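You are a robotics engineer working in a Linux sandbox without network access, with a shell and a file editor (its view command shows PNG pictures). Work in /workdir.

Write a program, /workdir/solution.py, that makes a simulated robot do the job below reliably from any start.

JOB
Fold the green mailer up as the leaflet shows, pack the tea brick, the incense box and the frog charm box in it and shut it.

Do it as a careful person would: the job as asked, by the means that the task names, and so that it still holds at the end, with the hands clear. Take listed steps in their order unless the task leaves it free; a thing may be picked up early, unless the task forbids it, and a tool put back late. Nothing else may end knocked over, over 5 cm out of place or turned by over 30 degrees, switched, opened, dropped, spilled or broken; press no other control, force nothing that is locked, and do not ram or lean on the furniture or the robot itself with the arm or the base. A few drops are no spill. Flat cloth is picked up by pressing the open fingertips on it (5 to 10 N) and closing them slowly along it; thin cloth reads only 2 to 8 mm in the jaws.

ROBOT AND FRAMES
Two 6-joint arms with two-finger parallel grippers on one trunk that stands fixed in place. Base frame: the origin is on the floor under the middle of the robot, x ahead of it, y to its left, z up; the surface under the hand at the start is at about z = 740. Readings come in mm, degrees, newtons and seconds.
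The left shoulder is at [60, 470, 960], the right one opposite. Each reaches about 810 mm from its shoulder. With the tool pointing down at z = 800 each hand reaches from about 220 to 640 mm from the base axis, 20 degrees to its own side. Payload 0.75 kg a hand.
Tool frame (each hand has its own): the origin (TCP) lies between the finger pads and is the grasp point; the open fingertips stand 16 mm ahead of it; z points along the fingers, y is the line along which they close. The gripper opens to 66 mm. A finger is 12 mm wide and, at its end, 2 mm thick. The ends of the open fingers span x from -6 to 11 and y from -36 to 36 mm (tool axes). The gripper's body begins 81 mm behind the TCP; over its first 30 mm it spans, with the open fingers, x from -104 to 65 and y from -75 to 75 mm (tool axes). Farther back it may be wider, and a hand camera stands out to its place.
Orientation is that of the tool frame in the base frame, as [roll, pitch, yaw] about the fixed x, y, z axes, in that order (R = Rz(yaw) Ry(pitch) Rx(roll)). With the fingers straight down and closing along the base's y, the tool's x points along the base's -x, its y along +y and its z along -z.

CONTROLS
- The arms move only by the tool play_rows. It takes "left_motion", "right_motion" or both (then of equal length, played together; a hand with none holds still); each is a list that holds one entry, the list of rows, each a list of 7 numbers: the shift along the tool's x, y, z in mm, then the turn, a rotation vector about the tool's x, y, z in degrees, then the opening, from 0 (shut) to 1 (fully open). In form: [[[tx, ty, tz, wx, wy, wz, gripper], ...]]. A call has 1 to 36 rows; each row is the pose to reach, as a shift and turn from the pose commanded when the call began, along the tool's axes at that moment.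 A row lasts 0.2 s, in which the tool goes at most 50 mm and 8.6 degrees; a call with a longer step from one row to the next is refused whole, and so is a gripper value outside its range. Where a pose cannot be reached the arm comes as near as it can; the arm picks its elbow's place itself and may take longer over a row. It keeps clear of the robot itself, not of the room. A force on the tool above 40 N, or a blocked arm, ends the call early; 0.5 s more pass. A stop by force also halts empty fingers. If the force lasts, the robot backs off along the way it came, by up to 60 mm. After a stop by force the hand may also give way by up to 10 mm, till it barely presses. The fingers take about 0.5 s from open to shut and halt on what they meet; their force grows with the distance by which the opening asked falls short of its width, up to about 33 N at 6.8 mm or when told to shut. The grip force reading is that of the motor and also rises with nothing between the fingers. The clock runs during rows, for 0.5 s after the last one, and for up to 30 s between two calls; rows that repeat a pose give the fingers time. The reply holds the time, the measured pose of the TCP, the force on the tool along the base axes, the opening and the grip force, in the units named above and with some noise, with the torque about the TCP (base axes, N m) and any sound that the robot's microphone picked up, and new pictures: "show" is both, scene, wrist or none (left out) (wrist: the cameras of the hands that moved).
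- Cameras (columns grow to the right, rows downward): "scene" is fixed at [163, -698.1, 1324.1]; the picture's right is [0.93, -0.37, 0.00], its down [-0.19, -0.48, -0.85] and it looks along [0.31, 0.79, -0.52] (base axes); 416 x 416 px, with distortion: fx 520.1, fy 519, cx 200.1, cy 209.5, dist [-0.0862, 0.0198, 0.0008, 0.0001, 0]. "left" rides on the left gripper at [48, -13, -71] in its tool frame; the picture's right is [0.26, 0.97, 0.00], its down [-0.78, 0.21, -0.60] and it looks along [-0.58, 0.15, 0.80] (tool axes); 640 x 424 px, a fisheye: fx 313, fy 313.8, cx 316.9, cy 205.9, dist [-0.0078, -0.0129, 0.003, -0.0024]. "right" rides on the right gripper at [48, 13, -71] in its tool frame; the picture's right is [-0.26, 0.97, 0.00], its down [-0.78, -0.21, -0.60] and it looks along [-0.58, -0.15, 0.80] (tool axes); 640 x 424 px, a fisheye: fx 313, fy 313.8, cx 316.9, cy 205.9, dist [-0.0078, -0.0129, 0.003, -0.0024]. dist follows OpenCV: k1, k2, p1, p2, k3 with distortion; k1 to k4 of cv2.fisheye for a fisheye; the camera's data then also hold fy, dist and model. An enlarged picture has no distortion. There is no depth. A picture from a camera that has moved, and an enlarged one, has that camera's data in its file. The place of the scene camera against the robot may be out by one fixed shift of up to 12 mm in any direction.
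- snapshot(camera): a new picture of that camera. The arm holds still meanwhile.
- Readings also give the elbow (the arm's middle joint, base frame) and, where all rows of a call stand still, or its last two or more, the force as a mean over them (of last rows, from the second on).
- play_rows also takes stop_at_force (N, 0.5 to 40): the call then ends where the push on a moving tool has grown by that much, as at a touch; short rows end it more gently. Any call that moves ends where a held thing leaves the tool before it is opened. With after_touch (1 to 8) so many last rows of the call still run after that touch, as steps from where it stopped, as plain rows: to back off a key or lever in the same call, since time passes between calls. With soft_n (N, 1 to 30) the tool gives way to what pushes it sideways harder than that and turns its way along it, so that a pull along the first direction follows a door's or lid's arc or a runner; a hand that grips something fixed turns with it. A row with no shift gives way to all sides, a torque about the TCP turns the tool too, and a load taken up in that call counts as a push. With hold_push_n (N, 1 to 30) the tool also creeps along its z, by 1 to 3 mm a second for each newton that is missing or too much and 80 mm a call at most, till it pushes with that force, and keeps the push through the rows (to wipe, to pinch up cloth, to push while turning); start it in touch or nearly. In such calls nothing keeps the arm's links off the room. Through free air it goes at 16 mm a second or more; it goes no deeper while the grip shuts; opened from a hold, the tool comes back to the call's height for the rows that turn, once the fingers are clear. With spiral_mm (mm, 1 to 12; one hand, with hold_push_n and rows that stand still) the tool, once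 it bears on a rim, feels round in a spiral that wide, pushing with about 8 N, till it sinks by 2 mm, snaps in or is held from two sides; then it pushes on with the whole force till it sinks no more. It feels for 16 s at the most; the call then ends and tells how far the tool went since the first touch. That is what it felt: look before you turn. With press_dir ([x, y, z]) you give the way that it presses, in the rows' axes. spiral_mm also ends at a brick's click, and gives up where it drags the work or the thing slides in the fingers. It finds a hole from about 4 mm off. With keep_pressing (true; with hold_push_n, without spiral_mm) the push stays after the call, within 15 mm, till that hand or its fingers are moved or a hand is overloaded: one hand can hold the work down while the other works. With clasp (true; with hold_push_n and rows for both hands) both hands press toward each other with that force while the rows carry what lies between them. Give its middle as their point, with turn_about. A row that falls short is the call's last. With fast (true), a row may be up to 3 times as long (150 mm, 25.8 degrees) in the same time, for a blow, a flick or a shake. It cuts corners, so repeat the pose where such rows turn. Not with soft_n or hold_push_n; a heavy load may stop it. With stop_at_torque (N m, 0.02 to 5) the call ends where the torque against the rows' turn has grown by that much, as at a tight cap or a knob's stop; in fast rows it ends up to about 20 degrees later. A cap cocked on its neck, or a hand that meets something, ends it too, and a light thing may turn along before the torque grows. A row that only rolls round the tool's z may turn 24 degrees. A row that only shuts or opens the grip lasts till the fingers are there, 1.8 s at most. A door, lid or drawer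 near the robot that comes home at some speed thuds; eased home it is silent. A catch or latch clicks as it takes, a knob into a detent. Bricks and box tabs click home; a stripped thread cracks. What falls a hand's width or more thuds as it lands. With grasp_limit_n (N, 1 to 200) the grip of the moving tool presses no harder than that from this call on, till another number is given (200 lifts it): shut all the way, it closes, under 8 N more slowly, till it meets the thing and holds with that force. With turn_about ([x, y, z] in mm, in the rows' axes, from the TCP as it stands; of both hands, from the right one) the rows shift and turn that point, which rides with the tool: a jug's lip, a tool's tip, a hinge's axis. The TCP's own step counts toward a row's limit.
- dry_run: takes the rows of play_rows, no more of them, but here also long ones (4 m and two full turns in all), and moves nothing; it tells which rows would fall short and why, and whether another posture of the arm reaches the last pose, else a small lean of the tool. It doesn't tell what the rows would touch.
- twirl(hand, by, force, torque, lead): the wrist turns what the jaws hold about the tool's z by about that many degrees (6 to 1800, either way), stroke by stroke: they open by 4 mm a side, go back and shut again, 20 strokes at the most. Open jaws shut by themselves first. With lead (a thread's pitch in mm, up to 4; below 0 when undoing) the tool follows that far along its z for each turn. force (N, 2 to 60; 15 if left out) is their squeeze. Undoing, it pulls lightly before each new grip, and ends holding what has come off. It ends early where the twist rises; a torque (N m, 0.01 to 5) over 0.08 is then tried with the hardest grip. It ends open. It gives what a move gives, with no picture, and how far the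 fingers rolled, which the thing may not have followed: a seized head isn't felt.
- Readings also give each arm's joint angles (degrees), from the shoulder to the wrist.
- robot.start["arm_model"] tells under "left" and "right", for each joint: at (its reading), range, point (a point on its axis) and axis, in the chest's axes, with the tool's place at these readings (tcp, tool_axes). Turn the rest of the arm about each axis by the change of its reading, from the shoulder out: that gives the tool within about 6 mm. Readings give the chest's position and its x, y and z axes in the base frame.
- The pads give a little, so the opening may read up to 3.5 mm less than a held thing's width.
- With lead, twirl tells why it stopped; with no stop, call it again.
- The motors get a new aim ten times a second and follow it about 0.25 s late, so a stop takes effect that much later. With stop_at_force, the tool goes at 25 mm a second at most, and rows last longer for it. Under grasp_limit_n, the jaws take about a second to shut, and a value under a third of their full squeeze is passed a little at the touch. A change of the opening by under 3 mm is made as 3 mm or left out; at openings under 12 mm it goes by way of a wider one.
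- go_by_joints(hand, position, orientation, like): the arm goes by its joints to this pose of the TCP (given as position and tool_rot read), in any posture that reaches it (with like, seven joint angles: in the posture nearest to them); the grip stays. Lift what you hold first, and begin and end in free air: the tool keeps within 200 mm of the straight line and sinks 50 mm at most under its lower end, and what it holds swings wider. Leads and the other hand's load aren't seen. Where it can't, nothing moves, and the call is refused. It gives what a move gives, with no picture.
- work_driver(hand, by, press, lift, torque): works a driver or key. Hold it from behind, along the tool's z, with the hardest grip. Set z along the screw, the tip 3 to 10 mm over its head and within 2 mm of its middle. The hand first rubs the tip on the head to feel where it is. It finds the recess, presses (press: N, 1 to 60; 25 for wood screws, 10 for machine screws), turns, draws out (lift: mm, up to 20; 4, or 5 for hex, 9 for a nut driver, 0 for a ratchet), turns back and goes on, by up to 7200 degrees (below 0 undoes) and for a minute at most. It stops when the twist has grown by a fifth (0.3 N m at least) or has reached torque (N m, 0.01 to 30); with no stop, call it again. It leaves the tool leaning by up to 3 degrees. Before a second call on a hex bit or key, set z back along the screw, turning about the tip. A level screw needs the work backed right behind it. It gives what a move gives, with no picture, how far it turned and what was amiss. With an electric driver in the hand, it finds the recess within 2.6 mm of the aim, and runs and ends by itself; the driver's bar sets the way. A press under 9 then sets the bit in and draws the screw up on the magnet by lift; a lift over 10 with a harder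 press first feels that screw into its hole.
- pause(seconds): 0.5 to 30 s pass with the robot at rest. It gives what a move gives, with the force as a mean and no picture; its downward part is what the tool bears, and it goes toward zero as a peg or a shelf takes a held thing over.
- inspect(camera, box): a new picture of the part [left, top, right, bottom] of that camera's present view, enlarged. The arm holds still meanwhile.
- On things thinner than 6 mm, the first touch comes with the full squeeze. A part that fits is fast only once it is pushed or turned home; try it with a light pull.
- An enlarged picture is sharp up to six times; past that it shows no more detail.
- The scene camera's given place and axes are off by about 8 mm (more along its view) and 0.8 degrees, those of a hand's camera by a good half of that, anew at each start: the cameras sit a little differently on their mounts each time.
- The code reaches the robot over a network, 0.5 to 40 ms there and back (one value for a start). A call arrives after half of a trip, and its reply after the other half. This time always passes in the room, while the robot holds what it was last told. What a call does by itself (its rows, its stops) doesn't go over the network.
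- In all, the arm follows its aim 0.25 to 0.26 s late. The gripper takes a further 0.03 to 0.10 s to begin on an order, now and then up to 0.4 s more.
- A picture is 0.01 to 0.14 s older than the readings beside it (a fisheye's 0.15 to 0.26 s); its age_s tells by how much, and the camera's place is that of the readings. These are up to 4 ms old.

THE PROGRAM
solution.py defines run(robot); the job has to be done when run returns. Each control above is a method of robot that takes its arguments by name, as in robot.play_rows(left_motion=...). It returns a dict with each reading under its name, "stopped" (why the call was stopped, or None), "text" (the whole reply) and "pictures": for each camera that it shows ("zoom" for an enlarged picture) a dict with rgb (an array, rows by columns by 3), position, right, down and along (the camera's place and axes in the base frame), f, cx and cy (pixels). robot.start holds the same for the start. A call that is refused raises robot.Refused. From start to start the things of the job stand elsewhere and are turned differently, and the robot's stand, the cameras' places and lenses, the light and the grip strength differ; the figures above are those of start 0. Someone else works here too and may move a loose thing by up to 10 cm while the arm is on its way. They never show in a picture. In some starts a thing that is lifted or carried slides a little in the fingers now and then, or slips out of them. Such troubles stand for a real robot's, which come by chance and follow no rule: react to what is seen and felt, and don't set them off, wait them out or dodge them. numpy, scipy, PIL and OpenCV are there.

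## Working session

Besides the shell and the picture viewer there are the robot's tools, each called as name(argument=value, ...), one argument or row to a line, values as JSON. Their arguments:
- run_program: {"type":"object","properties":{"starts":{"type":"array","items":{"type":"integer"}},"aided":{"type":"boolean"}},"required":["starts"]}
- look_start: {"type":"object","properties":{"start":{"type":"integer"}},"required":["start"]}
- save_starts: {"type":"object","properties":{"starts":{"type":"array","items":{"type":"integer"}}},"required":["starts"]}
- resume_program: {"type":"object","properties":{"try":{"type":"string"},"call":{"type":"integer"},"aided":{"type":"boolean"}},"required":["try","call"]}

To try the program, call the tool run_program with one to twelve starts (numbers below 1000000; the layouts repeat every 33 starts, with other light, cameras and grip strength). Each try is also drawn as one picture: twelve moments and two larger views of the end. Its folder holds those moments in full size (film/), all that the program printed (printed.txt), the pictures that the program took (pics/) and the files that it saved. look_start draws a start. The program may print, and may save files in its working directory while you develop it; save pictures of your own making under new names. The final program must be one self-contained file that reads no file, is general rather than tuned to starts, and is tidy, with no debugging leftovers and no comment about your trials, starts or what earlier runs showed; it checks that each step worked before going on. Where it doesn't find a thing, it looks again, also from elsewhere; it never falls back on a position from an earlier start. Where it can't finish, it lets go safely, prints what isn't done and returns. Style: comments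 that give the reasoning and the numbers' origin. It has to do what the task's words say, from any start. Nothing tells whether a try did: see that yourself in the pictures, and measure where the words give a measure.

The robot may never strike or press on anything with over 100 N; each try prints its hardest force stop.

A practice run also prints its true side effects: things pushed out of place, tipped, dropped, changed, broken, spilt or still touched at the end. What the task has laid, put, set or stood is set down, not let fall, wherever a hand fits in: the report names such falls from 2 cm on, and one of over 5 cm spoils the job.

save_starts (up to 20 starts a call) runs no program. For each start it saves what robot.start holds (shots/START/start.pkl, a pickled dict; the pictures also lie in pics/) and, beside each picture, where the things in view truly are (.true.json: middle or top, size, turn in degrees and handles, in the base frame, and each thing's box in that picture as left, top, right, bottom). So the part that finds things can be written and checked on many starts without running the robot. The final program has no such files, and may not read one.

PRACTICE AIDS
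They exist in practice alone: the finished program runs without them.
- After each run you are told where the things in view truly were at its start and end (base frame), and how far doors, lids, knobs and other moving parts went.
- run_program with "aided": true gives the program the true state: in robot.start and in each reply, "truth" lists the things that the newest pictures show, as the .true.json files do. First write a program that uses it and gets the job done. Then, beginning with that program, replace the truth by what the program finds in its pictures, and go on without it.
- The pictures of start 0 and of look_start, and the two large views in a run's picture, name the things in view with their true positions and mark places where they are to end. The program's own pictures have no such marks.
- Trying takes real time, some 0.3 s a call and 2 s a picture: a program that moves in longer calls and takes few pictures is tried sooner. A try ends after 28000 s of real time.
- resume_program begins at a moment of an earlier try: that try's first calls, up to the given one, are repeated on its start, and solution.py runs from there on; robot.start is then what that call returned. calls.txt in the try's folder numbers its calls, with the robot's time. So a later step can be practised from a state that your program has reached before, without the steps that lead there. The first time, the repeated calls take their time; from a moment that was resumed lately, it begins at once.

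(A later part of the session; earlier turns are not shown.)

View /workdir/tmp/s.png

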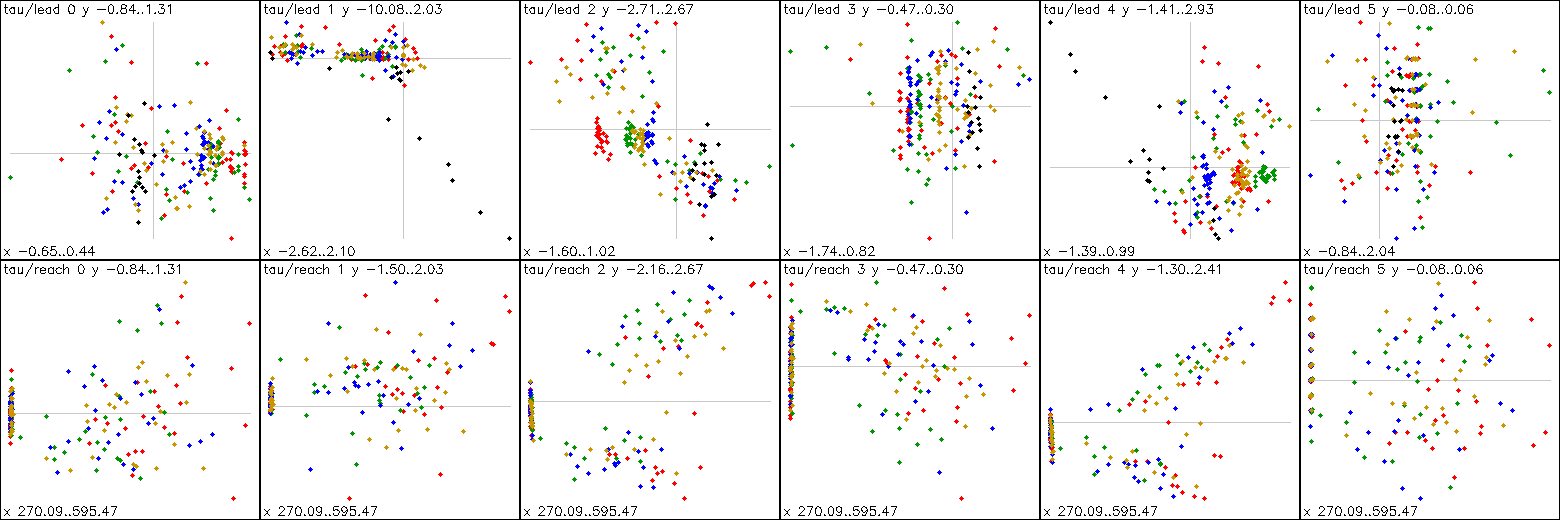

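```bash
cd /workdir/dev; cat > e4.py <<'EOF'
def run(robot):
    g=Rig(robot)
    try:
        c,M=g.mailer(); h='left'; K=Kin(robot.start,h)
        g.go(right=(V(330,-450,1000),DOWN,1),tag='park')
        print(robot.dry_run(left_motion=[[[0,0,900,0,0,0,1]]])['text'])
        for k,(p,R) in enumerate([(V(330,0,850),DOWN),(V(330,200,850),tool(-80,40,90))]):
            r=robot.go_by_joints(hand=h,position=list(p),orientation=list(Rot.from_matrix(R).as_euler('xyz',degrees=True)))
            g.cmd[h]=[p,R,1]; g.rec('gbj',r); print(r['text'][:90],g.err(h))
            q0,_=K.ik(p,R,joints(r,h))
            for a in list(np.arange(0,3.1,.5))+list(np.arange(2.5,-3.1,-.5))+list(np.arange(-2.5,1.1,.5)):
                pc,Rc=K.fk(q0+a*V(.4,1,.7,.6,.6,.6)); g.play({h:[(pc,Rc,0)]},tag=f'loop{k}')
        # lateral stiffness with the tip stuck on the card
        p=c+V(0,40,0); g.go(left=[(p+V(0,0,100),DOWN,0),(p+V(0,0,30),DOWN,0)]); g.go(left=[(p+V(0,0,-5),DOWN,0)]*2,v=5)
        u=(p-K.pt[1])*[1,1,0]; u/=np.linalg.norm(u); t=V(-u[1],u[0],0)
        for d in (0*t,5*t,10*t,15*t,0*t,-10*t,-15*t,0*t,5*u,10*u,0*u,-10*u):
            g.go(left=[(p+V(0,0,-5)+d,DOWN,0)]*3,tag='lat'); e=g.pos(h)-p; f=g.force(h)
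            print('cmd t,u',d@t,d@u,'pos %.1f %.1f %.1f'%(e@t,e@u,e[2]),'F %.1f %.1f %.1f'%(f@t,f@u,f[2]))
    finally: g.save()
EOF
sed -i "s/print('cmd t,u',d@t,d@u/print('cmd t,u %.0f %.0f'%(d@t,d@u)/" e4.py; ./mk.sh kin.py e4.py
```

```text
(no output)
```

run_program(
  starts=[14],
  aided=true,
)

```text
start 14: the program ran to its end; ended at 65 s after 72 calls; force stops 0; side effects: none; picture: runs/007_start14/film.png
truly, at the start (base frame, mm): green mailer middle [336.0, 28.0, 741.0], turned -83.0 degrees; tea brick middle [613.0, 257.0, 748.0], turned -56.0 degrees; green mailer inside top [340.0, 29.0, 743.0], turned -83.0 degrees; incense box middle [611.0, -247.0, 748.0], turned 165.0 degrees; frog charm box middle [409.0, -309.0, 748.0], turned 163.0 degrees; green mailer left outer wall middle [320.0, 149.0, 741.0], turned to -0.0 degrees (shut 90.0, open 0.0); green mailer left wall top middle [316.0, 186.0, 741.0], turned to -0.0 degrees (shut 90.0, open 0.0); green mailer left back ear middle [404.0, 145.0, 741.0], turned to 0.0 degrees (shut 90.0, open 0.0); green mailer left inner wall middle [311.0, 221.0, 741.0], turned to -0.0 degrees (shut 90.0, open 0.0); green mailer left front ear middle [240.0, 124.0, 741.0], turned to -0.0 degrees (shut 90.0, open 0.0); green mailer back wall middle [420.0, 39.0, 741.0], turned to -0.0 degrees (shut 90.0, open 0.0); green mailer front wall middle [253.0, 17.0, 741.0], turned to 0.0 degrees (shut 90.0, open 0.0); green mailer left lid wing middle [487.0, 150.0, 741.0], turned to 0.0 degrees (shut 90.0, open 0.0); green mailer right inner wall middle [361.0, -165.0, 741.0], turned to -0.0 degrees (shut 90.0, open 0.0); green mailer right wall top middle [357.0, -129.0, 741.0],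 turned to -0.0 degrees (shut 90.0, open 0.0); green mailer lid middle [501.0, 50.0, 741.0], turned to -0.0 degrees (shut 90.0, open 0.0)
truly, at the end (base frame, mm): green mailer middle [336.0, 28.0, 741.0], turned -83.0 degrees; tea brick middle [613.0, 257.0, 748.0], turned -56.0 degrees; green mailer inside top [340.0, 29.0, 743.0], turned -83.0 degrees; incense box middle [611.0, -247.0, 748.0], turned 165.0 degrees; frog charm box middle [409.0, -309.0, 748.0], turned 163.0 degrees; green mailer left outer wall middle [320.0, 149.0, 741.0], turned to -0.0 degrees (shut 90.0, open 0.0); green mailer left wall top middle [316.0, 186.0, 741.0], turned to -0.0 degrees (shut 90.0, open 0.0); green mailer left back ear middle [404.0, 145.0, 741.0], turned to 0.0 degrees (shut 90.0, open 0.0); green mailer left inner wall middle [311.0, 221.0, 741.0], turned to -0.0 degrees (shut 90.0, open 0.0); green mailer left front ear middle [240.0, 124.0, 741.0], turned to -0.0 degrees (shut 90.0, open 0.0); green mailer back wall middle [420.0, 39.0, 741.0], turned to -0.0 degrees (shut 90.0, open 0.0); green mailer left lid wing middle [487.0, 150.0, 741.0], turned to 0.0 degrees (shut 90.0, open 0.0); green mailer front wall middle [253.0, 17.0, 741.0], turned to 0.0 degrees (shut 90.0, open 0.0); green mailer lid middle [501.0, 50.0, 741.0], turned to -0.0 degrees (shut 90.0, open 0.0); small yellow cup middle [360.0, -500.0, 759.0], turned -90.0 degrees; green mailer right back ear middle [432.0, -68.0, 741.0], turned to 0.0 degrees (shut 90.0, open 0.0)
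truly, parts that move: green mailer left outer wall turns from 90 (shut) to 0 (open) degrees: -0 at the start, -0 to -0 on the way, -0 at the end; green mailer left wall top turns from 90 (shut) to 0 (open) degrees: -0 at the start, -0 to -0 on the way, -0 at the end; green mailer left back ear turns from 90 (shut) to 0 (open) degrees: 0 at the start, 0 to 0 on the way, 0 at the end; green mailer left inner wall turns from 90 (shut) to 0 (open) degrees: -0 at the start, -0 to -0 on the way, -0 at the end; green mailer left front ear turns from 90 (shut) to 0 (open) degrees: -0 at the start, -0 to -0 on the way, -0 at the end; green mailer back wall turns from 90 (shut) to 0 (open) degrees: -0 at the start, -0 to -0 on the way, -0 at the end; green mailer front wall turns from 90 (shut) to 0 (open) degrees: 0 at the start, 0 to 0 on the way, 0 at the end; green mailer left lid wing turns from 90 (shut) to 0 (open) degrees: 0 at the start, 0 to 0 on the way, 0 at the end
left hand would fall short: row 1 (row 1: joint 2 at its end (1 is at the shoulder); short by 448.0 mm and 0.0 degrees; no clear posture reaches the last pose from here)
time: 4.2
left_position: [328.5, 6.5, 843.3]
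left_tool_rot: [178.8, -0.6, -179.9]
left_wri [-1.5  6.5 -6.7  1.2  0.6  0.1]
time: 27.0
left_position: [326.7, 200.1, 838.7]
left_tool_rot: [141.2, 1.1, 9.2]
left_wris [ -3.3   0.1 -11.3   1.    1.3  -0.8]
cmd t,u 0 0 pos 46.4 -82.8 67.9 F 0.2 -3.4 3.3
cmd t,u 5 0 pos 43.1 -80.7 68.2 F -0.5 -4.9 0.7
cmd t,u 10 0 pos 39.3 -78.7 68.8 F -0.4 -4.0 0.7
cmd t,u 15 0 pos 35.9 -75.8 69.9 F 0.5 -3.3 -0.3
cmd t,u 0 0 pos 47.0 -75.4 70.8 F -1.0 1.7 2.5
cmd t,u -10 -0 pos 54.5 -80.0 66.7 F 0.1 1.1 2.1
cmd t,u -15 -0 pos 57.8 -82.3 64.3 F -0.0 2.2 1.5
cmd t,u 0 0 pos 47.3 -83.2 62.0 F 0.4 -2.7 -0.2
cmd t,u 0 5 pos 45.1 -80.5 63.3 F 1.8 3.6 -1.1
cmd t,u 0 10 pos 42.1 -84.0 61.0 F 1.4 2.5 -1.2
cmd t,u 0 0 pos 45.3 -85.0 60.7 F -0.4 -1.6 -0.6
cmd t,u -0 -10 pos 52.5 -78.4 65.6 F -2.0 -2.6 0.5
```

```bash
cd /workdir; cat > tmp/cal4.py <<'EOF'
exec(open('/workdir/dev/env.py').read())
import glob
L=load(sorted(glob.glob('runs/*_start14'))[-1][5:]); h='left'; K=Kin(L[0],h); A=[]
for k in(0,1):
    H=[]
    for d in L:
        if d['tag']==f'loop{k}':
            q,_=K.ik(np.array(d[h+'_position']),eul(d[h+'_tool_rot']),joints(d,h)); qc,_=K.ik(*d['cmd'][h][:2],q); H.append(np.r_[qc,q])
    H=np.array(H); A.append(H-np.r_[H[0,:6],H[0,:6]])
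scatter([(f'lead/cmd {j}',[(H[:,j],H[:,j]-H[:,6+j]) for H in A]) for j in range(6)],6)
EOF
python3 tmp/cal4.py
```

```text
(no output)
```

View /workdir/tmp/s.png

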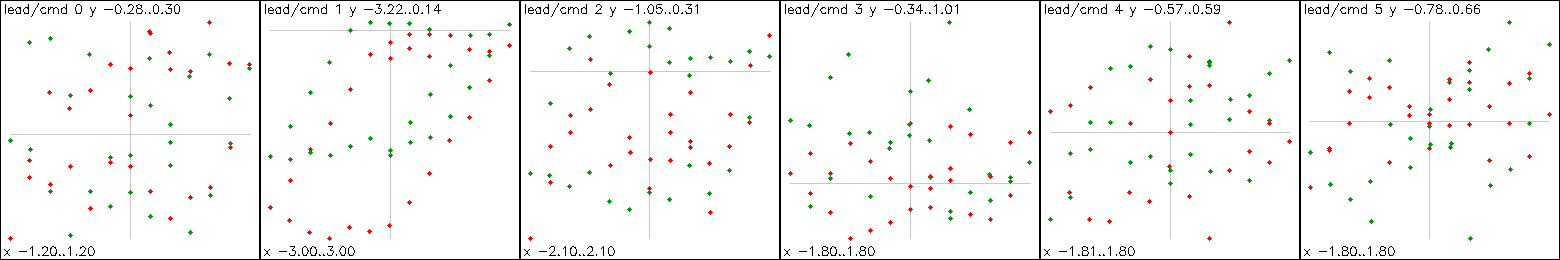

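```bash
cd /workdir; cat >> tmp/cal4.py <<'EOF'
np.set_printoptions(precision=2)
print(np.c_[A[0][:,1],A[0][:,:6]-A[0][:,6:],A[1][:,:6]-A[1][:,6:]])
for d in L:
    if d['tag']=='' : print([l for l in d['text'].split('\n') if not l.startswith(('left_','right_','chest','time'))])
print(L[2]['text'][-300:])
EOF
python3 tmp/cal4.py
```

```text
[[ 0.    0.17 -0.43 -0.74 -0.02 -0.   -0.01 -0.16 -1.94  0.31  0.57 -0.21 -0.04]
 [ 0.49  0.27 -0.28 -0.27 -0.03  0.24  0.28  0.08 -1.43  0.06  0.04  0.04  0.26]
 [ 0.99  0.22 -0.4  -0.13  0.09  0.25  0.39  0.03 -0.99 -0.02 -0.22  0.36  0.34]
 [ 1.5   0.17 -0.08 -0.58  0.3   0.59  0.1   0.15 -0.54  0.09 -0.06  0.17  0.48]
 [ 1.99  0.3  -0.29 -0.27  0.04  0.11  0.26  0.21 -0.07  0.06 -0.11  0.2   0.66]
 [ 2.5   0.19 -0.32  0.04  0.25  0.05  0.32  0.1  -0.06  0.13  0.01  0.31  0.29]
 [ 3.    0.19 -0.23  0.23  0.32 -0.05  0.05  0.18  0.1   0.09  0.13  0.38  0.52]
 [ 2.5  -0.04 -0.77 -0.32 -0.08 -0.16 -0.24 -0.03 -0.38 -0.29  0.04  0.06 -0.01]
 [ 2.   -0.14 -1.35 -0.47 -0.23 -0.1  -0.02 -0.16 -0.88 -0.62  0.05 -0.26 -0.32]
 [ 1.5  -0.17 -1.71 -0.89 -0.2  -0.2  -0.26 -0.26 -1.33 -0.77  0.46  0.07 -0.43]
 [ 1.   -0.22 -2.23 -0.48  0.02 -0.57 -0.02 -0.08 -1.66 -0.59  1.01 -0.21 -0.78]
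 [ 0.5  -0.15 -2.66 -0.57 -0.15 -0.34 -0.03 -0.22 -1.74 -0.81  0.27 -0.12 -0.18]
 [-0.   -0.09 -3.03 -0.55 -0.16 -0.19 -0.18 -0.06 -1.87 -0.77  0.3  -0.28 -0.16]
 [-0.5  -0.08 -3.13 -0.51 -0.25 -0.38  0.04 -0.19 -1.68 -0.87  0.22 -0.13 -0.31]
 [-1.   -0.2  -3.07 -0.59 -0.3  -0.33 -0.28 -0.15 -1.8  -0.82  0.32 -0.16 -0.02]
 [-1.5  -0.09 -3.22 -0.24 -0.34 -0.48  0.16 -0.27 -1.94 -0.64  0.31  0.05 -0.4 ]
 [-2.   -0.14 -3.15 -0.28 -0.19 -0.47 -0.02 -0.15 -1.89 -0.73  0.03 -0.09  0.33]
 [-2.5  -0.12 -2.95 -0.71 -0.07 -0.33 -0.2  -0.04 -2.01 -0.66  0.36 -0.35 -0.43]
 [-3.   -0.28 -2.76 -1.05  0.06  0.11 -0.44 -0.02 -1.95 -0.65  0.39 -0.47 -0.21]
 [-2.5  -0.07 -2.32 -0.47  0.19  0.14 -0.18  0.25 -1.49 -0.2  -0.14 -0.11  0.46]
 [-2.    0.11 -1.84 -0.38  0.06  0.24  0.2   0.26 -0.96  0.14  0.67  0.05 -0.53]
 [-1.5   0.07 -1.45  0.07  0.25  0.35  0.29  0.1  -0.5   0.22  0.81  0.34 -0.67]
 [-1.    0.12 -0.92 -0.08  0.13  0.05  0.23  0.21  0.01 -0.01 -0.08  0.36  0.4 ]
 [-0.5   0.19 -0.37 -0.42  0.03  0.29  0.1  -0.06  0.14  0.25  0.25  0.46 -0.12]
 [-0.    0.05 -0.19 -0.01  0.37  0.17  0.05  0.1   0.11  0.15  0.37  0.45  0.08]
 [ 0.49  0.27 -0.05 -0.39  0.04  0.41  0.15  0.2   0.12  0.27  0.64  0.17 -0.15]
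 [ 0.99  0.17 -0.06 -0.45  0.36  0.38  0.26 -0.02  0.02  0.08 -0.18  0.38  0.21]]
['left hand out of reach, approached as far as the arm can: row 6 (row 6: joint 6 at its end (1 is at the shoulder); short by 6.0 mm and 6.0 degrees)', "left joints allow a turn about the tool's z of: [350.0, 0.0]"]
["left joints allow a turn about the tool's z of: [330.0, -10.0]"]
orce: [5.1, 0.1, 0.5]
right_ft_torque: [-0.02, 0.11, 0.0]
right_finger_gap: 66.0
right_finger_force: 0.1
right_joint angles: [3.9, -14.3, 0.0, 117.6, 0.5, 77.7, 3.7]
right_elbow: [43.1, -470.9, 1264.9]
chest position: [-0.0, 0.1, 960.0]
chest axes: [[1.0, 0.0, 0.0], [0.0, 1.0, 0.0], [0.0, 0.0, 1.0]]
```

```bash
cd /workdir/dev; cat > ctl.py <<'EOF'
CAL={(14,'left'):[0.34,-0.36,0.06,-0.16,3.36,-0.49,-3.27,2.28,2.46,-0.1,0.18,0.01,13.3,0.7,-0.22],
(14,'right'):[-0.32,-0.35,0,1.47,2.6,-0.27,-0.42,-4.35,3.55,-0.24,-0.28,0.03,8.63,-1.41,-1.05],
(9,'left'):[-0.1,-0.25,0.26,0.51,2.31,0.07,3.72,-2.47,2.93,-0.14,-0.2,0.01,9.02,1.71,-0.16],
(9,'right'):[-0.34,-0.09,-0.27,0.88,1.25,-0.06,1.93,0.67,-2.28,-0.79,-0.28,0,0.78,-0.01,-1.29]}
class Arm:
    def __init__(s,start,h,cal):
        s.h=h; s.K=Kin(start,h); s.cal=np.array(cal,float); s.read(start)
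        s.qc=s.q.copy(); s.cmd=s.K.fk(s.q); s.grip=start[h+'_finger_gap']/66; s.dir=np.zeros(6); s.qd=s.q.copy()
    def read(s,r):
        h=s.h
        if h+'_position' not in r: return
        s.q=joints(r,h); s.F=np.array(r[h+'_wrist_force']); s.gap=r[h+'_finger_gap']
    def pose(s,q=None):
        p,R=s.K.fk((s.q if q is None else q)+s.cal[:6]); return p+s.cal[12:15],R
    def solve(s,p,R,seed):
        q,e=s.K.ik(p-s.cal[12:15],R,seed+s.cal[:6]); return q-s.cal[:6],e
    def lead(s,q,d):
        P=s.K.chain(q)[3]; reach=np.linalg.norm((P[4]-P[1])[:2]); up=-0.0056*reach
        return V(.15,-up/2,.38,.15,.25,.18)*d+V(0,up/2,-.2,0,0,0)
    def camera(s,pic,q=None):
        q=s.q if q is None else q
        p,R=s.K.fk(q); pt,Rt=s.pose(q); o=dict(pic); dR=Rt@rv(s.cal[9:12])@R.T
        o['position']=pt+Rt@(R.T@(pic['position']-p)+s.cal[6:9])
        for k in('right','down','along'): o[k]=dR@pic[k]
        return o
class Bot:
    def __init__(s,robot,start_no,state=None):
        s.r=robot; s.A={h:Arm(robot.start,h,CAL[start_no,h]) for h in HANDS}; s.log=[]; s.T={}; s.n=0; s.last=robot.start; s.k=0
        if state:
            s.__dict__.update({k:v for k,v in state.items() if k!='A'})
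            for h in HANDS: s.A[h].__dict__.update(state['A'][h])
        else: s.scene={k:v for k,v in robot.start['pictures']['scene'].items() if k!='rgb'}
        s.rec('start',robot.start)
    def mark(s,name):
        st={'A':{h:{k:v for k,v in a.__dict__.items() if k!='K'} for h,a in s.A.items()},'T':s.T,'n':s.n,'scene':s.scene,'k':s.k}
        pickle.dump(st,open(f'state_{name}.pkl','wb')); print('MARK',name,s.n)
    def rec(s,tag,r):
        for a in s.A.values(): a.read(r)
        if 'left_position' in r: s.last=r
        d=dict(r); d['tag']=tag; d['n']=s.n; d['arm']={h:dict(q=a.q,qc=a.qc,qd=a.qd,pose=a.pose(),gap=a.gap) for h,a in s.A.items()}
        s.log.append(d)
        for t in r.get('truth') or []: s.T[t['name'].replace('green mailer ','')]=dict(t,n=s.n)
    def call(s,name,tag='',**kw):
        r=getattr(s.r,name)(**kw); s.n+=1; s.rec(tag,r); return r
    def save(s): pickle.dump(s.log,open('log.pkl','wb'))
    def frame(s):
        t=s.T['green mailer']; s.c=V(*t['centre'][:2],740); s.M=rz(t['yaw']+90)
    def joint_to(s,h,q):
        a=s.A[h]; p,R=a.K.fk(q)
        r=s.call('go_by_joints',hand=h,position=list(map(float,p)),orientation=list(map(float,Rot.from_matrix(R).as_euler('xyz',degrees=True))),like=list(map(float,np.insert(q,2,0))))
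        a.qc=np.array(q); a.cmd=(p,R); a.qd=a.q.copy()
    def play(s,Q,tag='',**kw):
        """Q: hand -> list of (desired joints, grip)"""
        n=max(map(len,Q.values())); C={}
        for h,path in Q.items():
            a=s.A[h]; path=list(path)+[path[-1]]*(n-len(path)); C[h]=[]; ref=a.qd.copy()
            for q,g in path:
                m=np.abs(q-ref)>0.08; a.dir[m]=np.sign(q-ref)[m]; ref[m]=q[m]
                C[h].append((q+a.lead(q,a.dir),g))
            a.qd=np.array(path[-1][0])
        rows={h:[] for h in C}; prev={h:s.A[h].qc for h in C}
        for i in range(n):
            k=1
            for h in C:
                (p0,R0),(p1,R1)=s.A[h].K.fk(prev[h]),s.A[h].K.fk(C[h][i][0])
                k=max(k,int(np.ceil(max(np.linalg.norm(p1-p0)/45,np.linalg.norm(vr(R0.T@R1))/8))))
            for h in C:
                rows[h]+=[(prev[h]+(C[h][i][0]-prev[h])*j/k,C[h][i][1]) for j in range(1,k+1)]; prev[h]=C[h][i][0]
        n=len(next(iter(rows.values())))
        for i in range(0,n,36):
            args={}
            for h,path in rows.items():
                a=s.A[h]; p0,R0=a.cmd; out=[]
                for q,g in path[i:i+36]:
                    p,R=a.K.fk(q); out.append([*map(float,R0.T@(p-p0)),*map(float,vr(R0.T@R)),float(np.clip(g,0,1))])
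                args[h+'_motion']=[out]; a.cmd=(p,R); a.qc=q; a.grip=g
            r=s.call('play_rows',tag,**args,**kw)
            odd=[l for l in r['text'].split('\n') if not l.startswith(('left_','right_','chest','time')) and 'joints allow' not in l and l.strip()]
            if odd: print('!',tag,s.n,str(odd)[:330])
            if r['stopped'] or 'short' in r['text']: raise RuntimeError(str(r['stopped']))
        return r
    def plan(s,h,way,v=15,w=5):
        """way: (tip point, R, grip) in the mailer frame; the tip is the middle between the finger ends"""
        a=s.A[h]; q=a.qd.copy(); p0,R0=a.pose(q); p0=p0+16*R0[:,2]; g0=a.grip; out=[]
        for p,R,g in way:
            p=p0 if p is None else s.c+s.M@np.asarray(p,float); R=R0 if R is None else s.M@R; g=g0 if g is None else g
            d=vr(R0.T@R); n=int(max(1,np.ceil(np.linalg.norm(p-p0)/v),np.ceil(np.linalg.norm(d)/w)))
            for k in range(1,n+1):
                Rk=R0@rv(d*k/n); q,e=a.solve(p0+(p-p0)*k/n-16*Rk[:,2],Rk,q)
                if e>1: raise RuntimeError(f'{h} cannot reach {s.M.T@(p-s.c)} q={q} e={e}')
                out.append((q,g0+(g-g0)*k/n))
            p0,R0,g0=p,R,g
        return out
    def go(s,left=None,right=None,v=15,w=5,tag='',**kw):
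        Q={h:s.plan(h,[x] if isinstance(x,tuple) else x,v,w) for h,x in(('left',left),('right',right)) if x is not None}
        return s.play(Q,tag,**kw)
    def swing(s,left=None,right=None,tag=''):
        """joint-space move to a pose"""
        Q={}
        for h,x in(('left',left),('right',right)):
            if x is None: continue
            a=s.A[h]; p,R,g=x; R=s.M@R; p=s.c+s.M@np.asarray(p,float)-16*R[:,2]; best=None
            for seed in [a.qd]+[V(*a.qd[:3],0,60,r) for r in(-120,0,120)]:
                q,e=a.solve(p,R,seed); cost=e*100+np.abs(q[3:]).sum()*.2+(q[4]<0)*50
                if best is None or cost<best[0]: best=(cost,q,e)
            _,q,e=best
            if e>1: raise RuntimeError(f'{h} cannot reach {x[0]} {q}')
            n=int(np.ceil(np.abs((q-a.qd)*[2,2,1.5,1,1,1]).max()/6))+1
            Q[h]=[(a.qd+(q-a.qd)*k/n,g) for k in range(1,n+1)]
        return s.play(Q,tag)
    def tip(s,h):
        p,R=s.A[h].pose(); return s.M.T@(p+16*R[:,2]-s.c)
    def angles(s):
        ab=lambda n:''.join(w[0] for w in n.split())
        return ' '.join(f"{ab(n)}={t['now']:.0f}" for n,t in sorted(s.T.items()) if 'now' in t and t['n']>=s.n-3 and abs(t['now'])>0.6)
    def look(s,tag='',at=(40,0,40),mm=210,cams=()):
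        P=s.c+s.M@V(*at); sc=s.scene; uv=project(sc,P)[0]; r=mm*sc['f']/np.linalg.norm(P-sc['position'])
        out=s.call('inspect',tag,camera='scene',box=[int(x) for x in(max(0,uv[0]-r),max(0,uv[1]-r),min(416,uv[0]+r),min(416,uv[1]+r))])
        s.k+=1; Image.fromarray(out['pictures']['zoom']['rgb']).save(f'v{s.k:02d}_{tag}.png')
        for c in cams: Image.fromarray(s.call('snapshot',tag,camera=c)['pictures'][c]['rgb']).save(f'v{s.k:02d}_{tag}_{c}.png')
        m=s.T['green mailer']; print(tag,'L',s.tip('left'),s.A['left'].F,'R',s.tip('right'),'m',np.array(m['centre']),m['yaw'],m['tilt'],'|',s.angles())
    def home(s):
        for h in HANDS: s.joint_to(h,s.A[h].q)
        s.frame()
def finger(p,R,side,g=1):
    """middle-of-tips point for which the finger on tool side (+1/-1 along y) has its end at p"""
    return (np.asarray(p,float)-R[:,1]*side*(33*g+1),R,g)
def lower(p,R,g=1): return finger(p,R,-1 if R[2,1]>0 else 1,g)
EOF
cat > e5.py <<'EOF'
def run(robot):
    b=Bot(robot,14)
    try:
        b.home()
        Rh=tool(80,30,0); Rs=tool(-90,50,-90)
        b.swing(left=lower((0,250,60),Rs),right=((10,-20,60),Rh,0))
        b.go(left=lower((22,250,10),Rs),right=((10,-20,10),Rh,0),v=8)
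        b.go(left=lower((22,250,-2),Rs),right=((10,-20,-10),Rh,0),v=4); b.look('down',cams=['left'],at=(0,100,40))
        b.go(left=lower((22,232,-2),Rs),v=3); b.look('near',cams=['left'],at=(0,100,40))
        b.go(left=lower((22,215,-2),Rs),v=3); b.look('in',cams=['left'],at=(0,100,40))
        b.go(left=lower((22,208,15),Rs),v=3); b.look('up',cams=['left'],at=(0,100,40))
        for a in(20,45,70,90,110):
            b.go(left=lower((22,88+115*np.cos(np.radians(a)),115*np.sin(np.radians(a))),Rs),v=8); b.look(f'a{a}',at=(0,100,40))
        b.go(left=lower((22,200,130),Rs),v=10); b.look('free',at=(0,100,40),cams=['left'])
        b.call('pause',seconds=10); b.look('wait',at=(0,100,40))
    finally: b.save()
EOF
./mk.sh kin.py ctl.py e5.py
cat > v.sh <<'EOF'
#!/bin/bash
# v.sh cols width pattern : sheet of the newest run's saved views
d=$(ls -d /workdir/runs/* | tail -1); [ -n "$RUN" ] && d=$(ls -d /workdir/runs/$RUN*|tail -1); cols=$1; w=$2; shift 2
f=""; for p in "$@"; do f="$f $(ls $d/$p)"; done
python3 /workdir/dev/sheet.py $cols $w $f
EOF
chmod +x v.sh
```

```text
(no output)
```

run_program(
  starts=[14],
  aided=true,
)

```text
start 14: the program crashed; ended at 11 s after 8 calls; force stops 1, the hardest at 48 N; side effects: post box is still touched; picture: runs/008_start14/film.png
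truly, at the start (base frame, mm): green mailer middle [336.0, 28.0, 741.0], turned -83.0 degrees; tea brick middle [613.0, 257.0, 748.0], turned -56.0 degrees; green mailer inside top [340.0, 29.0, 743.0], turned -83.0 degrees; incense box middle [611.0, -247.0, 748.0], turned 165.0 degrees; frog charm box middle [409.0, -309.0, 748.0], turned 163.0 degrees; green mailer left outer wall middle [320.0, 149.0, 741.0], turned to -0.0 degrees (shut 90.0, open 0.0); green mailer left wall top middle [316.0, 186.0, 741.0], turned to -0.0 degrees (shut 90.0, open 0.0); green mailer left back ear middle [404.0, 145.0, 741.0], turned to 0.0 degrees (shut 90.0, open 0.0); green mailer left inner wall middle [311.0, 221.0, 741.0], turned to -0.0 degrees (shut 90.0, open 0.0); green mailer left front ear middle [240.0, 124.0, 741.0], turned to -0.0 degrees (shut 90.0, open 0.0); green mailer back wall middle [420.0, 39.0, 741.0], turned to -0.0 degrees (shut 90.0, open 0.0); green mailer front wall middle [253.0, 17.0, 741.0], turned to 0.0 degrees (shut 90.0, open 0.0); green mailer left lid wing middle [487.0, 150.0, 741.0], turned to 0.0 degrees (shut 90.0, open 0.0); green mailer right inner wall middle [361.0, -165.0, 741.0], turned to -0.0 degrees (shut 90.0, open 0.0); green mailer right wall top middle [357.0, -129.0, 741.0], turned to -0.0 degrees (shut 90.0, open 0.0); green mailer lid middle [501.0, 50.0, 741.0], turned to -0.0 degrees (shut 90.0, open 0.0)
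truly, at the end (base frame, mm): green mailer middle [341.0, 37.0, 742.0], turned -83.0 degrees; tea brick middle [613.0, 257.0, 748.0], turned -56.0 degrees; green mailer inside top [345.0, 37.0, 743.0], turned -83.0 degrees; incense box middle [611.0, -247.0, 748.0], turned 165.0 degrees; frog charm box middle [409.0, -309.0, 748.0], turned 163.0 degrees; green mailer left inner wall middle [317.0, 230.0, 742.0], turned to -0.0 degrees (shut 90.0, open 0.0); green mailer left wall top middle [321.0, 195.0, 742.0], turned to -0.0 degrees (shut 90.0, open 0.0); green mailer back wall middle [424.0, 47.0, 742.0], turned to -0.0 degrees (shut 90.0, open 0.0); green mailer right outer wall middle [356.0, -84.0, 742.0], turned to 0.0 degrees (shut 90.0, open 0.0); green mailer front wall middle [258.0, 27.0, 742.0], turned to 0.0 degrees (shut 90.0, open 0.0); green mailer right back ear middle [436.0, -59.0, 742.0], turned to 0.0 degrees (shut 90.0, open 0.0); green mailer left outer wall middle [326.0, 158.0, 742.0], turned to 0.0 degrees (shut 90.0, open 0.0); green mailer right front ear middle [272.0, -79.0, 742.0], turned to 0.0 degrees (shut 90.0, open 0.0); green mailer right wall top middle [360.0, -121.0, 742.0], turned to -0.0 degrees (shut 90.0, open 0.0); green mailer left back ear middle [410.0, 153.0, 742.0], turned to 0.0 degrees (shut 90.0, open 0.0); green mailer left front ear middle [246.0, 133.0, 742.0], turned to 0.0 degrees (shut 90.0, open 0.0)
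truly, parts that move: green mailer left outer wall turns from 90 (shut) to 0 (open) degrees: -0 at the start, -0 to -0 on the way, 0 at the end; green mailer left wall top turns from 90 (shut) to 0 (open) degrees: -0 at the start, -0 to -0 on the way, -0 at the end; green mailer left back ear turns from 90 (shut) to 0 (open) degrees: 0 at the start, 0 to 0 on the way, 0 at the end; green mailer left inner wall turns from 90 (shut) to 0 (open) degrees: -0 at the start, -0 to -0 on the way, -0 at the end; green mailer left front ear turns from 90 (shut) to 0 (open) degrees: -0 at the start, -0 to -0 on the way, 0 at the end; green mailer back wall turns from 90 (shut) to 0 (open) degrees: -0 at the start, -0 to -0 on the way, -0 at the end; green mailer front wall turns from 90 (shut) to 0 (open) degrees: 0 at the start, 0 to 0 on the way, 0 at the end; green mailer left lid wing turns from 90 (shut) to 0 (open) degrees: 0 at the start, 0 to 0 on the way, 0 at the end
down L [ 22.9 229.7  28.5] [-11.6  12.3  21.9] R [ 14.4 -13.1   6.6] m [340.  36. 741.] -83.0 0 | 
!  8 ['stops so far: 1, the hardest at 48 N', 'stopped in row 3 (left hand): the force on the tool passed its limit at 48 N (the readings are from after the stop); the commanded pose is now the measured one']
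Traceback (most recent call last):
  File "solution.py", line 258, in run
    b.go(left=lower((22,232,-2),Rs),v=3); b.look('near',cams=['left'],at=(0,100,40))
    ~~~~^^^^^^^^^^^^^^^^^^^^^^^^^^^^^^^^
  File "solution.py", line 217, in go
    return s.play(Q,tag,**kw)
           ~~~~~~^^^^^^^^^^^^
  File "solution.py", line 201, in play
    if r['stopped'] or 'short' in r['text']: raise RuntimeError(str(r['stopped']))
                                             ^^^^^^^^^^^^^^^^^^^^^^^^^^^^^^^^^^^^^
RuntimeError: stopped in row 3 (left hand): the force on the tool passed its limit at 48 N (the readings are from after the stop); the commanded pose is now the measured one
```

```bash
cd /workdir; dev/v.sh 2 0 'v*.png'
```

```text
(no output)
```

View /workdir/tmp/s.png

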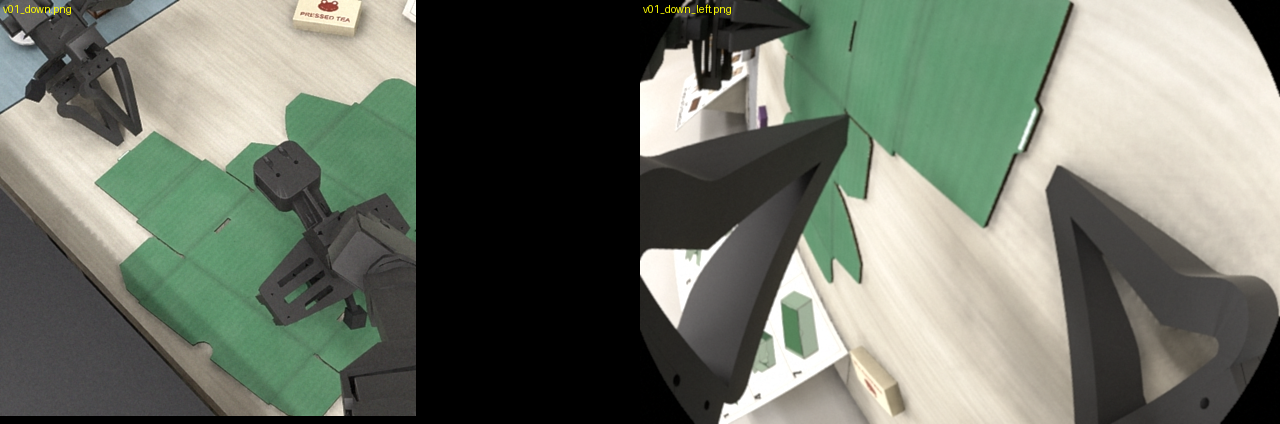

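```bash
cd /workdir; cat > tmp/cal5.py <<'EOF'
exec(open('/workdir/dev/env.py').read())
np.set_printoptions(precision=2)
def tau(K,d,h):
    J=K.jac(joints(d,h)); return (J[:3].T@np.array(d[h+'_wrist_force']))*180/np.pi/1000+J[3:].T@np.array(d[h+'_ft_torque'])
L=load('005_start14'); h='left'; K=Kin(L[0],h); p0,R0=L[0]['cmd'][h][:2]; Q=DOWN@R0.T
for d in [d for d in L if h+'_position' in d and d['tag']==''][-12:]:
    q=joints(d,h); pb,Rb,_=d['cmd'][h]; qc,_=K.ik(p0+V(0,0,7)+Q@(pb-p0),Q@Rb,q)
    print((qc-q)[[1,2,4]],tau(K,d,h)[[1,2,4]],d[h+'_wrist_force'],d[h+'_ft_torque'])
L=load('008_start14')
for h in HANDS:
  K=Kin(L[0],h)
  for d in L[3:]:
    if h+'_position' in d: a=d['arm'][h]; print(h,a['qc']-a['q'],tau(K,d,h),d[h+'_wrist_force'],d[h+'_ft_torque'])
EOF
python3 tmp/cal5.py
```

```text
[-0.11  0.37 -0.46] [-0.49  0.13  0.35] [-0.2, 1.2, 1.7] [0.11, 0.07, -0.01]
[-0.02  0.27 -0.34] [-0.8  -0.54 -0.02] [0.4, -0.6, 1.6] [0.12, 0.05, 0.0]
[-0.22  0.24 -0.32] [-1.1  -0.41  0.17] [1.0, 1.0, 2.6] [0.1, 0.07, 0.01]
[ 0.38  0.21 -0.79] [-4.48 -0.37  1.41] [-2.9, 5.5, 12.1] [0.16, 0.12, 0.03]
[ 0.99  0.16 -1.15] [-6.83 -0.88  1.94] [-4.7, 6.8, 18.0] [0.3, 0.15, -0.01]
[ 1.51  0.09 -1.1 ] [-8.63 -1.25  2.28] [-5.9, 8.2, 22.4] [0.3, 0.19, 0.02]
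[ 2.14  0.1  -1.44] [-10.08  -1.04   2.93] [-7.3, 11.3, 26.7] [0.32, 0.22, 0.0]
[ 0.89  0.26 -0.35] [-5.98 -1.14  1.23] [-3.1, 5.8, 14.8] [-0.01, 0.02, 0.02]
[-0.32  0.35  0.28] [-3.43 -2.71 -0.83] [2.5, -2.4, 5.3] [-0.11, -0.07, 0.0]
[-1.41  0.37  0.24] [-0.59 -1.69 -1.07] [3.3, -3.5, -1.0] [-0.09, -0.08, -0.03]
[-2.56  0.23  0.33] [ 0.3  -1.62 -1.35] [2.8, -5.4, -3.4] [-0.11, -0.06, -0.01]
[-2.48  0.13  0.36] [-0.   -1.87 -1.41] [3.7, -5.3, -2.8] [-0.1, -0.05, -0.01]
left [-0.14 -1.98  0.54  0.84 -0.27 -0.53] [-0.75  0.59 -1.2   0.33 -0.74 -0.02] [4.6, -0.3, -4.3] [-0.1, 0.04, -0.08]
left [ 0.12 -0.02 -0.71  0.48  0.03 -0.12] [ 0.68 -0.45  1.25 -0.45  0.57 -0.02] [-3.9, 0.3, 4.1] [0.11, 0.0, -0.01]
left [ 0.52  0.74 -0.82  0.91 -0.27 -0.91] [-1.   -3.21  4.23 -1.16  1.21  0.26] [-11.6, 12.3, 21.9] [0.54, 0.41, 0.03]
left [ 4.75  1.02 -2.12  3.8  -1.76  0.11] [-1.47 -2.59  1.23 -0.24  0.34  0.16] [-3.7, 8.2, 13.6] [0.58, 0.26, 0.05]
right [ 0.17 -0.42  0.2  -0.1  -0.43  0.25] [-0.07 -1.09 -0.86  0.07 -0.17 -0.02] [0.7, 0.7, 1.9] [-0.07, 0.08, 0.06]
right [ 0.17 -0.28 -0.56 -0.22 -0.53  0.36] [ 0.03 -0.47  1.16 -0.1   0.74  0.  ] [-2.6, -4.4, 2.9] [-0.06, 0.1, 0.05]
right [ 0.07  1.48 -0.17 -0.04 -0.46 -0.25] [ 0.47 -8.33 -1.67  0.29  0.91  0.02] [-6.0, -8.7, 19.2] [-0.18, 0.22, 0.09]
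right [ 0.07  1.48 -0.07 -0.94 -0.36  0.55] [ 0.02 -0.45 -0.27 -0.01 -0.07 -0.02] [0.0, 0.1, 0.8] [-0.05, -0.05, -0.01]
```

```bash
cd /workdir/dev; python3 - <<'EOF'
s=open('ctl.py').read()
s=s.replace("s.dir=np.zeros(6); s.qd=s.q.copy()","s.dir=np.zeros(6); s.qd=s.q.copy(); s.push=np.zeros(3)")
s=s.replace("return V(.15,-up/2,.38,.15,.25,.18)*d+V(0,up/2,-.2,0,0,0)","return V(.15,-up/2,.38,.15,.25,.18)*d+V(0,up/2,-.2,0,0,0)+s.K.jac(q)[:3].T@s.push*(.18/np.pi)/V(2.5,3.4,4,1.3,1.4,.5)")
s=s.replace("    def tip(s,h):","""    def press(s,h,F):
        a=s.A[h]; F0=a.push.copy()
        for k in(.5,1): a.push=F0+(s.M@np.asarray(F,float)-F0)*k; s.play({h:[(a.qd,a.grip)]},'press')
    def tip(s,h):""")
s=s.replace("            if r['stopped'] or 'short' in r['text']: raise","            if r['stopped'] or 'short' in r['text']: s.look('ERR'); raise")
open('ctl.py','w').write(s)
EOF
cat > e5.py <<'EOF'
def run(robot):
    b=Bot(robot,14)
    try:
        b.home()
        Rh=tool(80,15,0); Rs=tool(-90,25,-90); at=(0,120,40)
        b.swing(left=lower((22,250,60),Rs),right=((10,-20,60),Rh,0))
        b.go(left=lower((22,238,10),Rs),right=((10,-20,10),Rh,0),v=8)
        b.go(left=lower((22,238,1),Rs),right=((10,-20,3),Rh,0),v=3); b.press('right',(0,0,-15)); b.look('down',cams=['left'],at=at)
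        for y,z in[(233,1),(228,1),(224,1),(220,1),(220,4),(219,8),(218,14),(216,22)]:
            b.go(left=lower((22,y,z),Rs),v=2); print(y,z,b.tip('left')-34*Rs[:,1]*np.sign(Rs[2,1]),b.A['left'].F,b.A['right'].F)
            if z in(4,14): b.look('s',cams=['left'],at=at)
        for a in(20,45,70,90,110):
            b.go(left=lower((22,88+125*np.cos(np.radians(a)),125*np.sin(np.radians(a))),Rs),v=8); b.look(f'a{a}',at=at)
        b.go(left=lower((22,200,150),Rs),v=10); b.look('free',at=at,cams=['left'])
        b.call('pause',seconds=10); b.look('wait',at=at)
    finally: b.save()
EOF
./mk.sh kin.py ctl.py e5.py
```

```text
(no output)
```

run_program(
  starts=[14],
  aided=true,
)

```text
start 14: the program crashed; ended at 28 s after 29 calls; force stops 1, the hardest at 40 N; side effects: post box is still touched; picture: runs/009_start14/film.png
truly, at the start (base frame, mm): green mailer middle [336.0, 28.0, 741.0], turned -83.0 degrees; tea brick middle [613.0, 257.0, 748.0], turned -56.0 degrees; green mailer inside top [340.0, 29.0, 743.0], turned -83.0 degrees; incense box middle [611.0, -247.0, 748.0], turned 165.0 degrees; frog charm box middle [409.0, -309.0, 748.0], turned 163.0 degrees; green mailer left outer wall middle [320.0, 149.0, 741.0], turned to -0.0 degrees (shut 90.0, open 0.0); green mailer left wall top middle [316.0, 186.0, 741.0], turned to -0.0 degrees (shut 90.0, open 0.0); green mailer left back ear middle [404.0, 145.0, 741.0], turned to 0.0 degrees (shut 90.0, open 0.0); green mailer left inner wall middle [311.0, 221.0, 741.0], turned to -0.0 degrees (shut 90.0, open 0.0); green mailer left front ear middle [240.0, 124.0, 741.0], turned to -0.0 degrees (shut 90.0, open 0.0); green mailer back wall middle [420.0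, 39.0, 741.0], turned to -0.0 degrees (shut 90.0, open 0.0); green mailer front wall middle [253.0, 17.0, 741.0], turned to 0.0 degrees (shut 90.0, open 0.0); green mailer left lid wing middle [487.0, 150.0, 741.0], turned to 0.0 degrees (shut 90.0, open 0.0); green mailer right inner wall middle [361.0, -165.0, 741.0], turned to -0.0 degrees (shut 90.0, open 0.0); green mailer right wall top middle [357.0, -129.0, 741.0], turned to -0.0 degrees (shut 90.0, open 0.0); green mailer lid middle [501.0, 50.0, 741.0], turned to -0.0 degrees (shut 90.0, open 0.0)
truly, at the end (base frame, mm): green mailer middle [340.0, 25.0, 741.0], turned -83.0 degrees; tea brick middle [613.0, 257.0, 748.0], turned -56.0 degrees; green mailer inside top [344.0, 26.0, 743.0], turned -83.0 degrees; incense box middle [611.0, -247.0, 748.0], turned 165.0 degrees; frog charm box middle [409.0, -309.0, 748.0], turned 163.0 degrees; green mailer back wall middle [423.0, 36.0, 742.0], turned to 0.0 degrees (shut 90.0, open 0.0); green mailer front wall middle [257.0, 14.0, 742.0], turned to 0.0 degrees (shut 90.0, open 0.0); green mailer right outer wall middle [355.0, -96.0, 742.0], turned to 0.0 degrees (shut 90.0, open 0.0); green mailer right back ear middle [435.0, -71.0, 742.0], turned to 0.0 degrees (shut 90.0, open 0.0); green mailer right front ear middle [271.0, -92.0, 742.0], turned to 0.0 degrees (shut 90.0, open 0.0); green mailer right wall top middle [360.0, -133.0, 742.0], turned to -0.0 degrees (shut 90.0, open 0.0); green mailer left outer wall middle [324.0, 146.0, 742.0], turned to 0.1 degrees (shut 90.0, open 0.0); green mailer left back ear middle [408.0, 142.0, 742.0], turned to 0.0 degrees (shut 90.0, open 0.0); green mailer left front ear middle [244.0, 121.0, 742.0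], turned to 0.0 degrees (shut 90.0, open 0.0); green mailer lid middle [505.0, 46.0, 742.0], turned to -0.0 degrees (shut 90.0, open 0.0); green mailer left wall top middle [320.0, 183.0, 742.0], turned to -1.1 degrees (shut 90.0, open 0.0)
truly, parts that move: green mailer left outer wall turns from 90 (shut) to 0 (open) degrees: -0 at the start, -0 to 1.9 on the way, 0.1 at the end; green mailer left wall top turns from 90 (shut) to 0 (open) degrees: -0 at the start, -1.1 to 11.7 on the way, -1.1 at the end; green mailer left back ear turns from 90 (shut) to 0 (open) degrees: 0 at the start, 0 to 0 on the way, 0 at the end; green mailer left inner wall turns from 90 (shut) to 0 (open) degrees: -0 at the start, -0 to 22.9 on the way, 16.1 at the end; green mailer left front ear turns from 90 (shut) to 0 (open) degrees: -0 at the start, -0 to -0 on the way, 0 at the end; green mailer back wall turns from 90 (shut) to 0 (open) degrees: -0 at the start, -0 to -0 on the way, 0 at the end; green mailer front wall turns from 90 (shut) to 0 (open) degrees: 0 at the start, 0 to 0 on the way, 0 at the end; green mailer left lid wing turns from 90 (shut) to 0 (open) degrees: 0 at the start, 0 to 0 on the way, 0 at the end
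down L [ 22.5 206.5  16.4] [-4.1  6.5 10.3] R [  8.5 -20.4   4.8] m [337.  29. 741.] -83.0 0 | 
233 1 [ 23.2 237.2   2.1] [-8.8 12.1 14.4] [ 0.5 -1.3 23.8]
228 1 [ 23.8 234.8   1.9] [-8.9 16.3 17.9] [-0.3 -1.7 24.7]
224 1 [ 25.  230.6   1.9] [-6.6 15.  15.8] [-0.5 -2.1 26.4]
220 1 [ 25.2 227.6   1.9] [-9.3 19.7 22.5] [ 0.9 -1.9 24. ]
220 4 [ 24.7 228.    1.8] [-2.  15.7 -0.2] [-0.8 -3.6 28.6]
s L [ 24.7 197.2  16.1] [-2.  15.7 -0.2] R [  8.1 -20.6   4.2] m [337.  29. 741.] -83.0 0 | 
219 8 [ 25.1 227.6   3. ] [-1.  10.8 -2.8] [-1.  -3.6 26.3]
218 14 [ 24.2 227.4   7.9] [ 1.5 10.7 -3.6] [-1.  -3.8 26.7]
s L [ 24.2 196.6  22.3] [ 1.5 10.7 -3.6] R [  7.5 -21.1   4.1] m [336.  29. 741.] -83.0 0 | low=2 lwt=1
216 22 [ 24.1 225.9  15. ] [-0.3 14.7 -1. ] [-1.4 -4.9 28.5]
a20 L [ 23.9 185.5  53. ] [-5.4 17.3  6.3] R [  8.6 -21.7   4.4] m [337.  28. 741.] -83.0 0 | liw=23 lwt=11
a45 L [ 19.5 147.8 100.5] [-0.8  0.4 -3.4] R [  7.6 -21.3   4.4] m [337.  28. 741.] -83.0 0 | liw=16 lwt=-1
a70 L [ 20.6 102.3 128.8] [-3.7  3.4 -0.9] R [  7.6 -21.3   4.4] m [337.  28. 741.] -83.0 0 | liw=16 lwt=-1
!  28 ['stops so far: 1, the hardest at 40 N', 'stopped in row 6 (left hand): the force on the tool passed its limit at 40 N (the readings are from after the stop) (hand on the other arm); the commanded pose is now the measured one']
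ERR L [ 33.7  81.8 133.8] [ 1.9 -1.7  0.1] R [ 11.4 -25.1   5.3] m [340.  25. 741.] -83.0 0 | liw=16 lwt=-1
Traceback (most recent call last):
  File "solution.py", line 265, in run
    b.go(left=lower((22,88+125*np.cos(np.radians(a)),125*np.sin(np.radians(a))),Rs),v=8); b.look(f'a{a}',at=at)
    ~~~~^^^^^^^^^^^^^^^^^^^^^^^^^^^^^^^^^^^^^^^^^^^^^^^^^^^^^^^^^^^^^^^^^^^^^^^^^^^^^^^^
  File "solution.py", line 217, in go
    return s.play(Q,tag,**kw)
           ~~~~~~^^^^^^^^^^^^
  File "solution.py", line 201, in play
    if r['stopped'] or 'short' in r['text']: s.look('ERR'); raise RuntimeError(str(r['stopped']))
                                                            ^^^^^^^^^^^^^^^^^^^^^^^^^^^^^^^^^^^^^
RuntimeError: stopped in row 6 (left hand): the force on the tool passed its limit at 40 N (the readings are from after the stop) (hand on the other arm); the commanded pose is now the measured one
```

```bash
cd /workdir; dev/v.sh 4 400 'v0[2-7]*.png'
```

```text
(no output)
```

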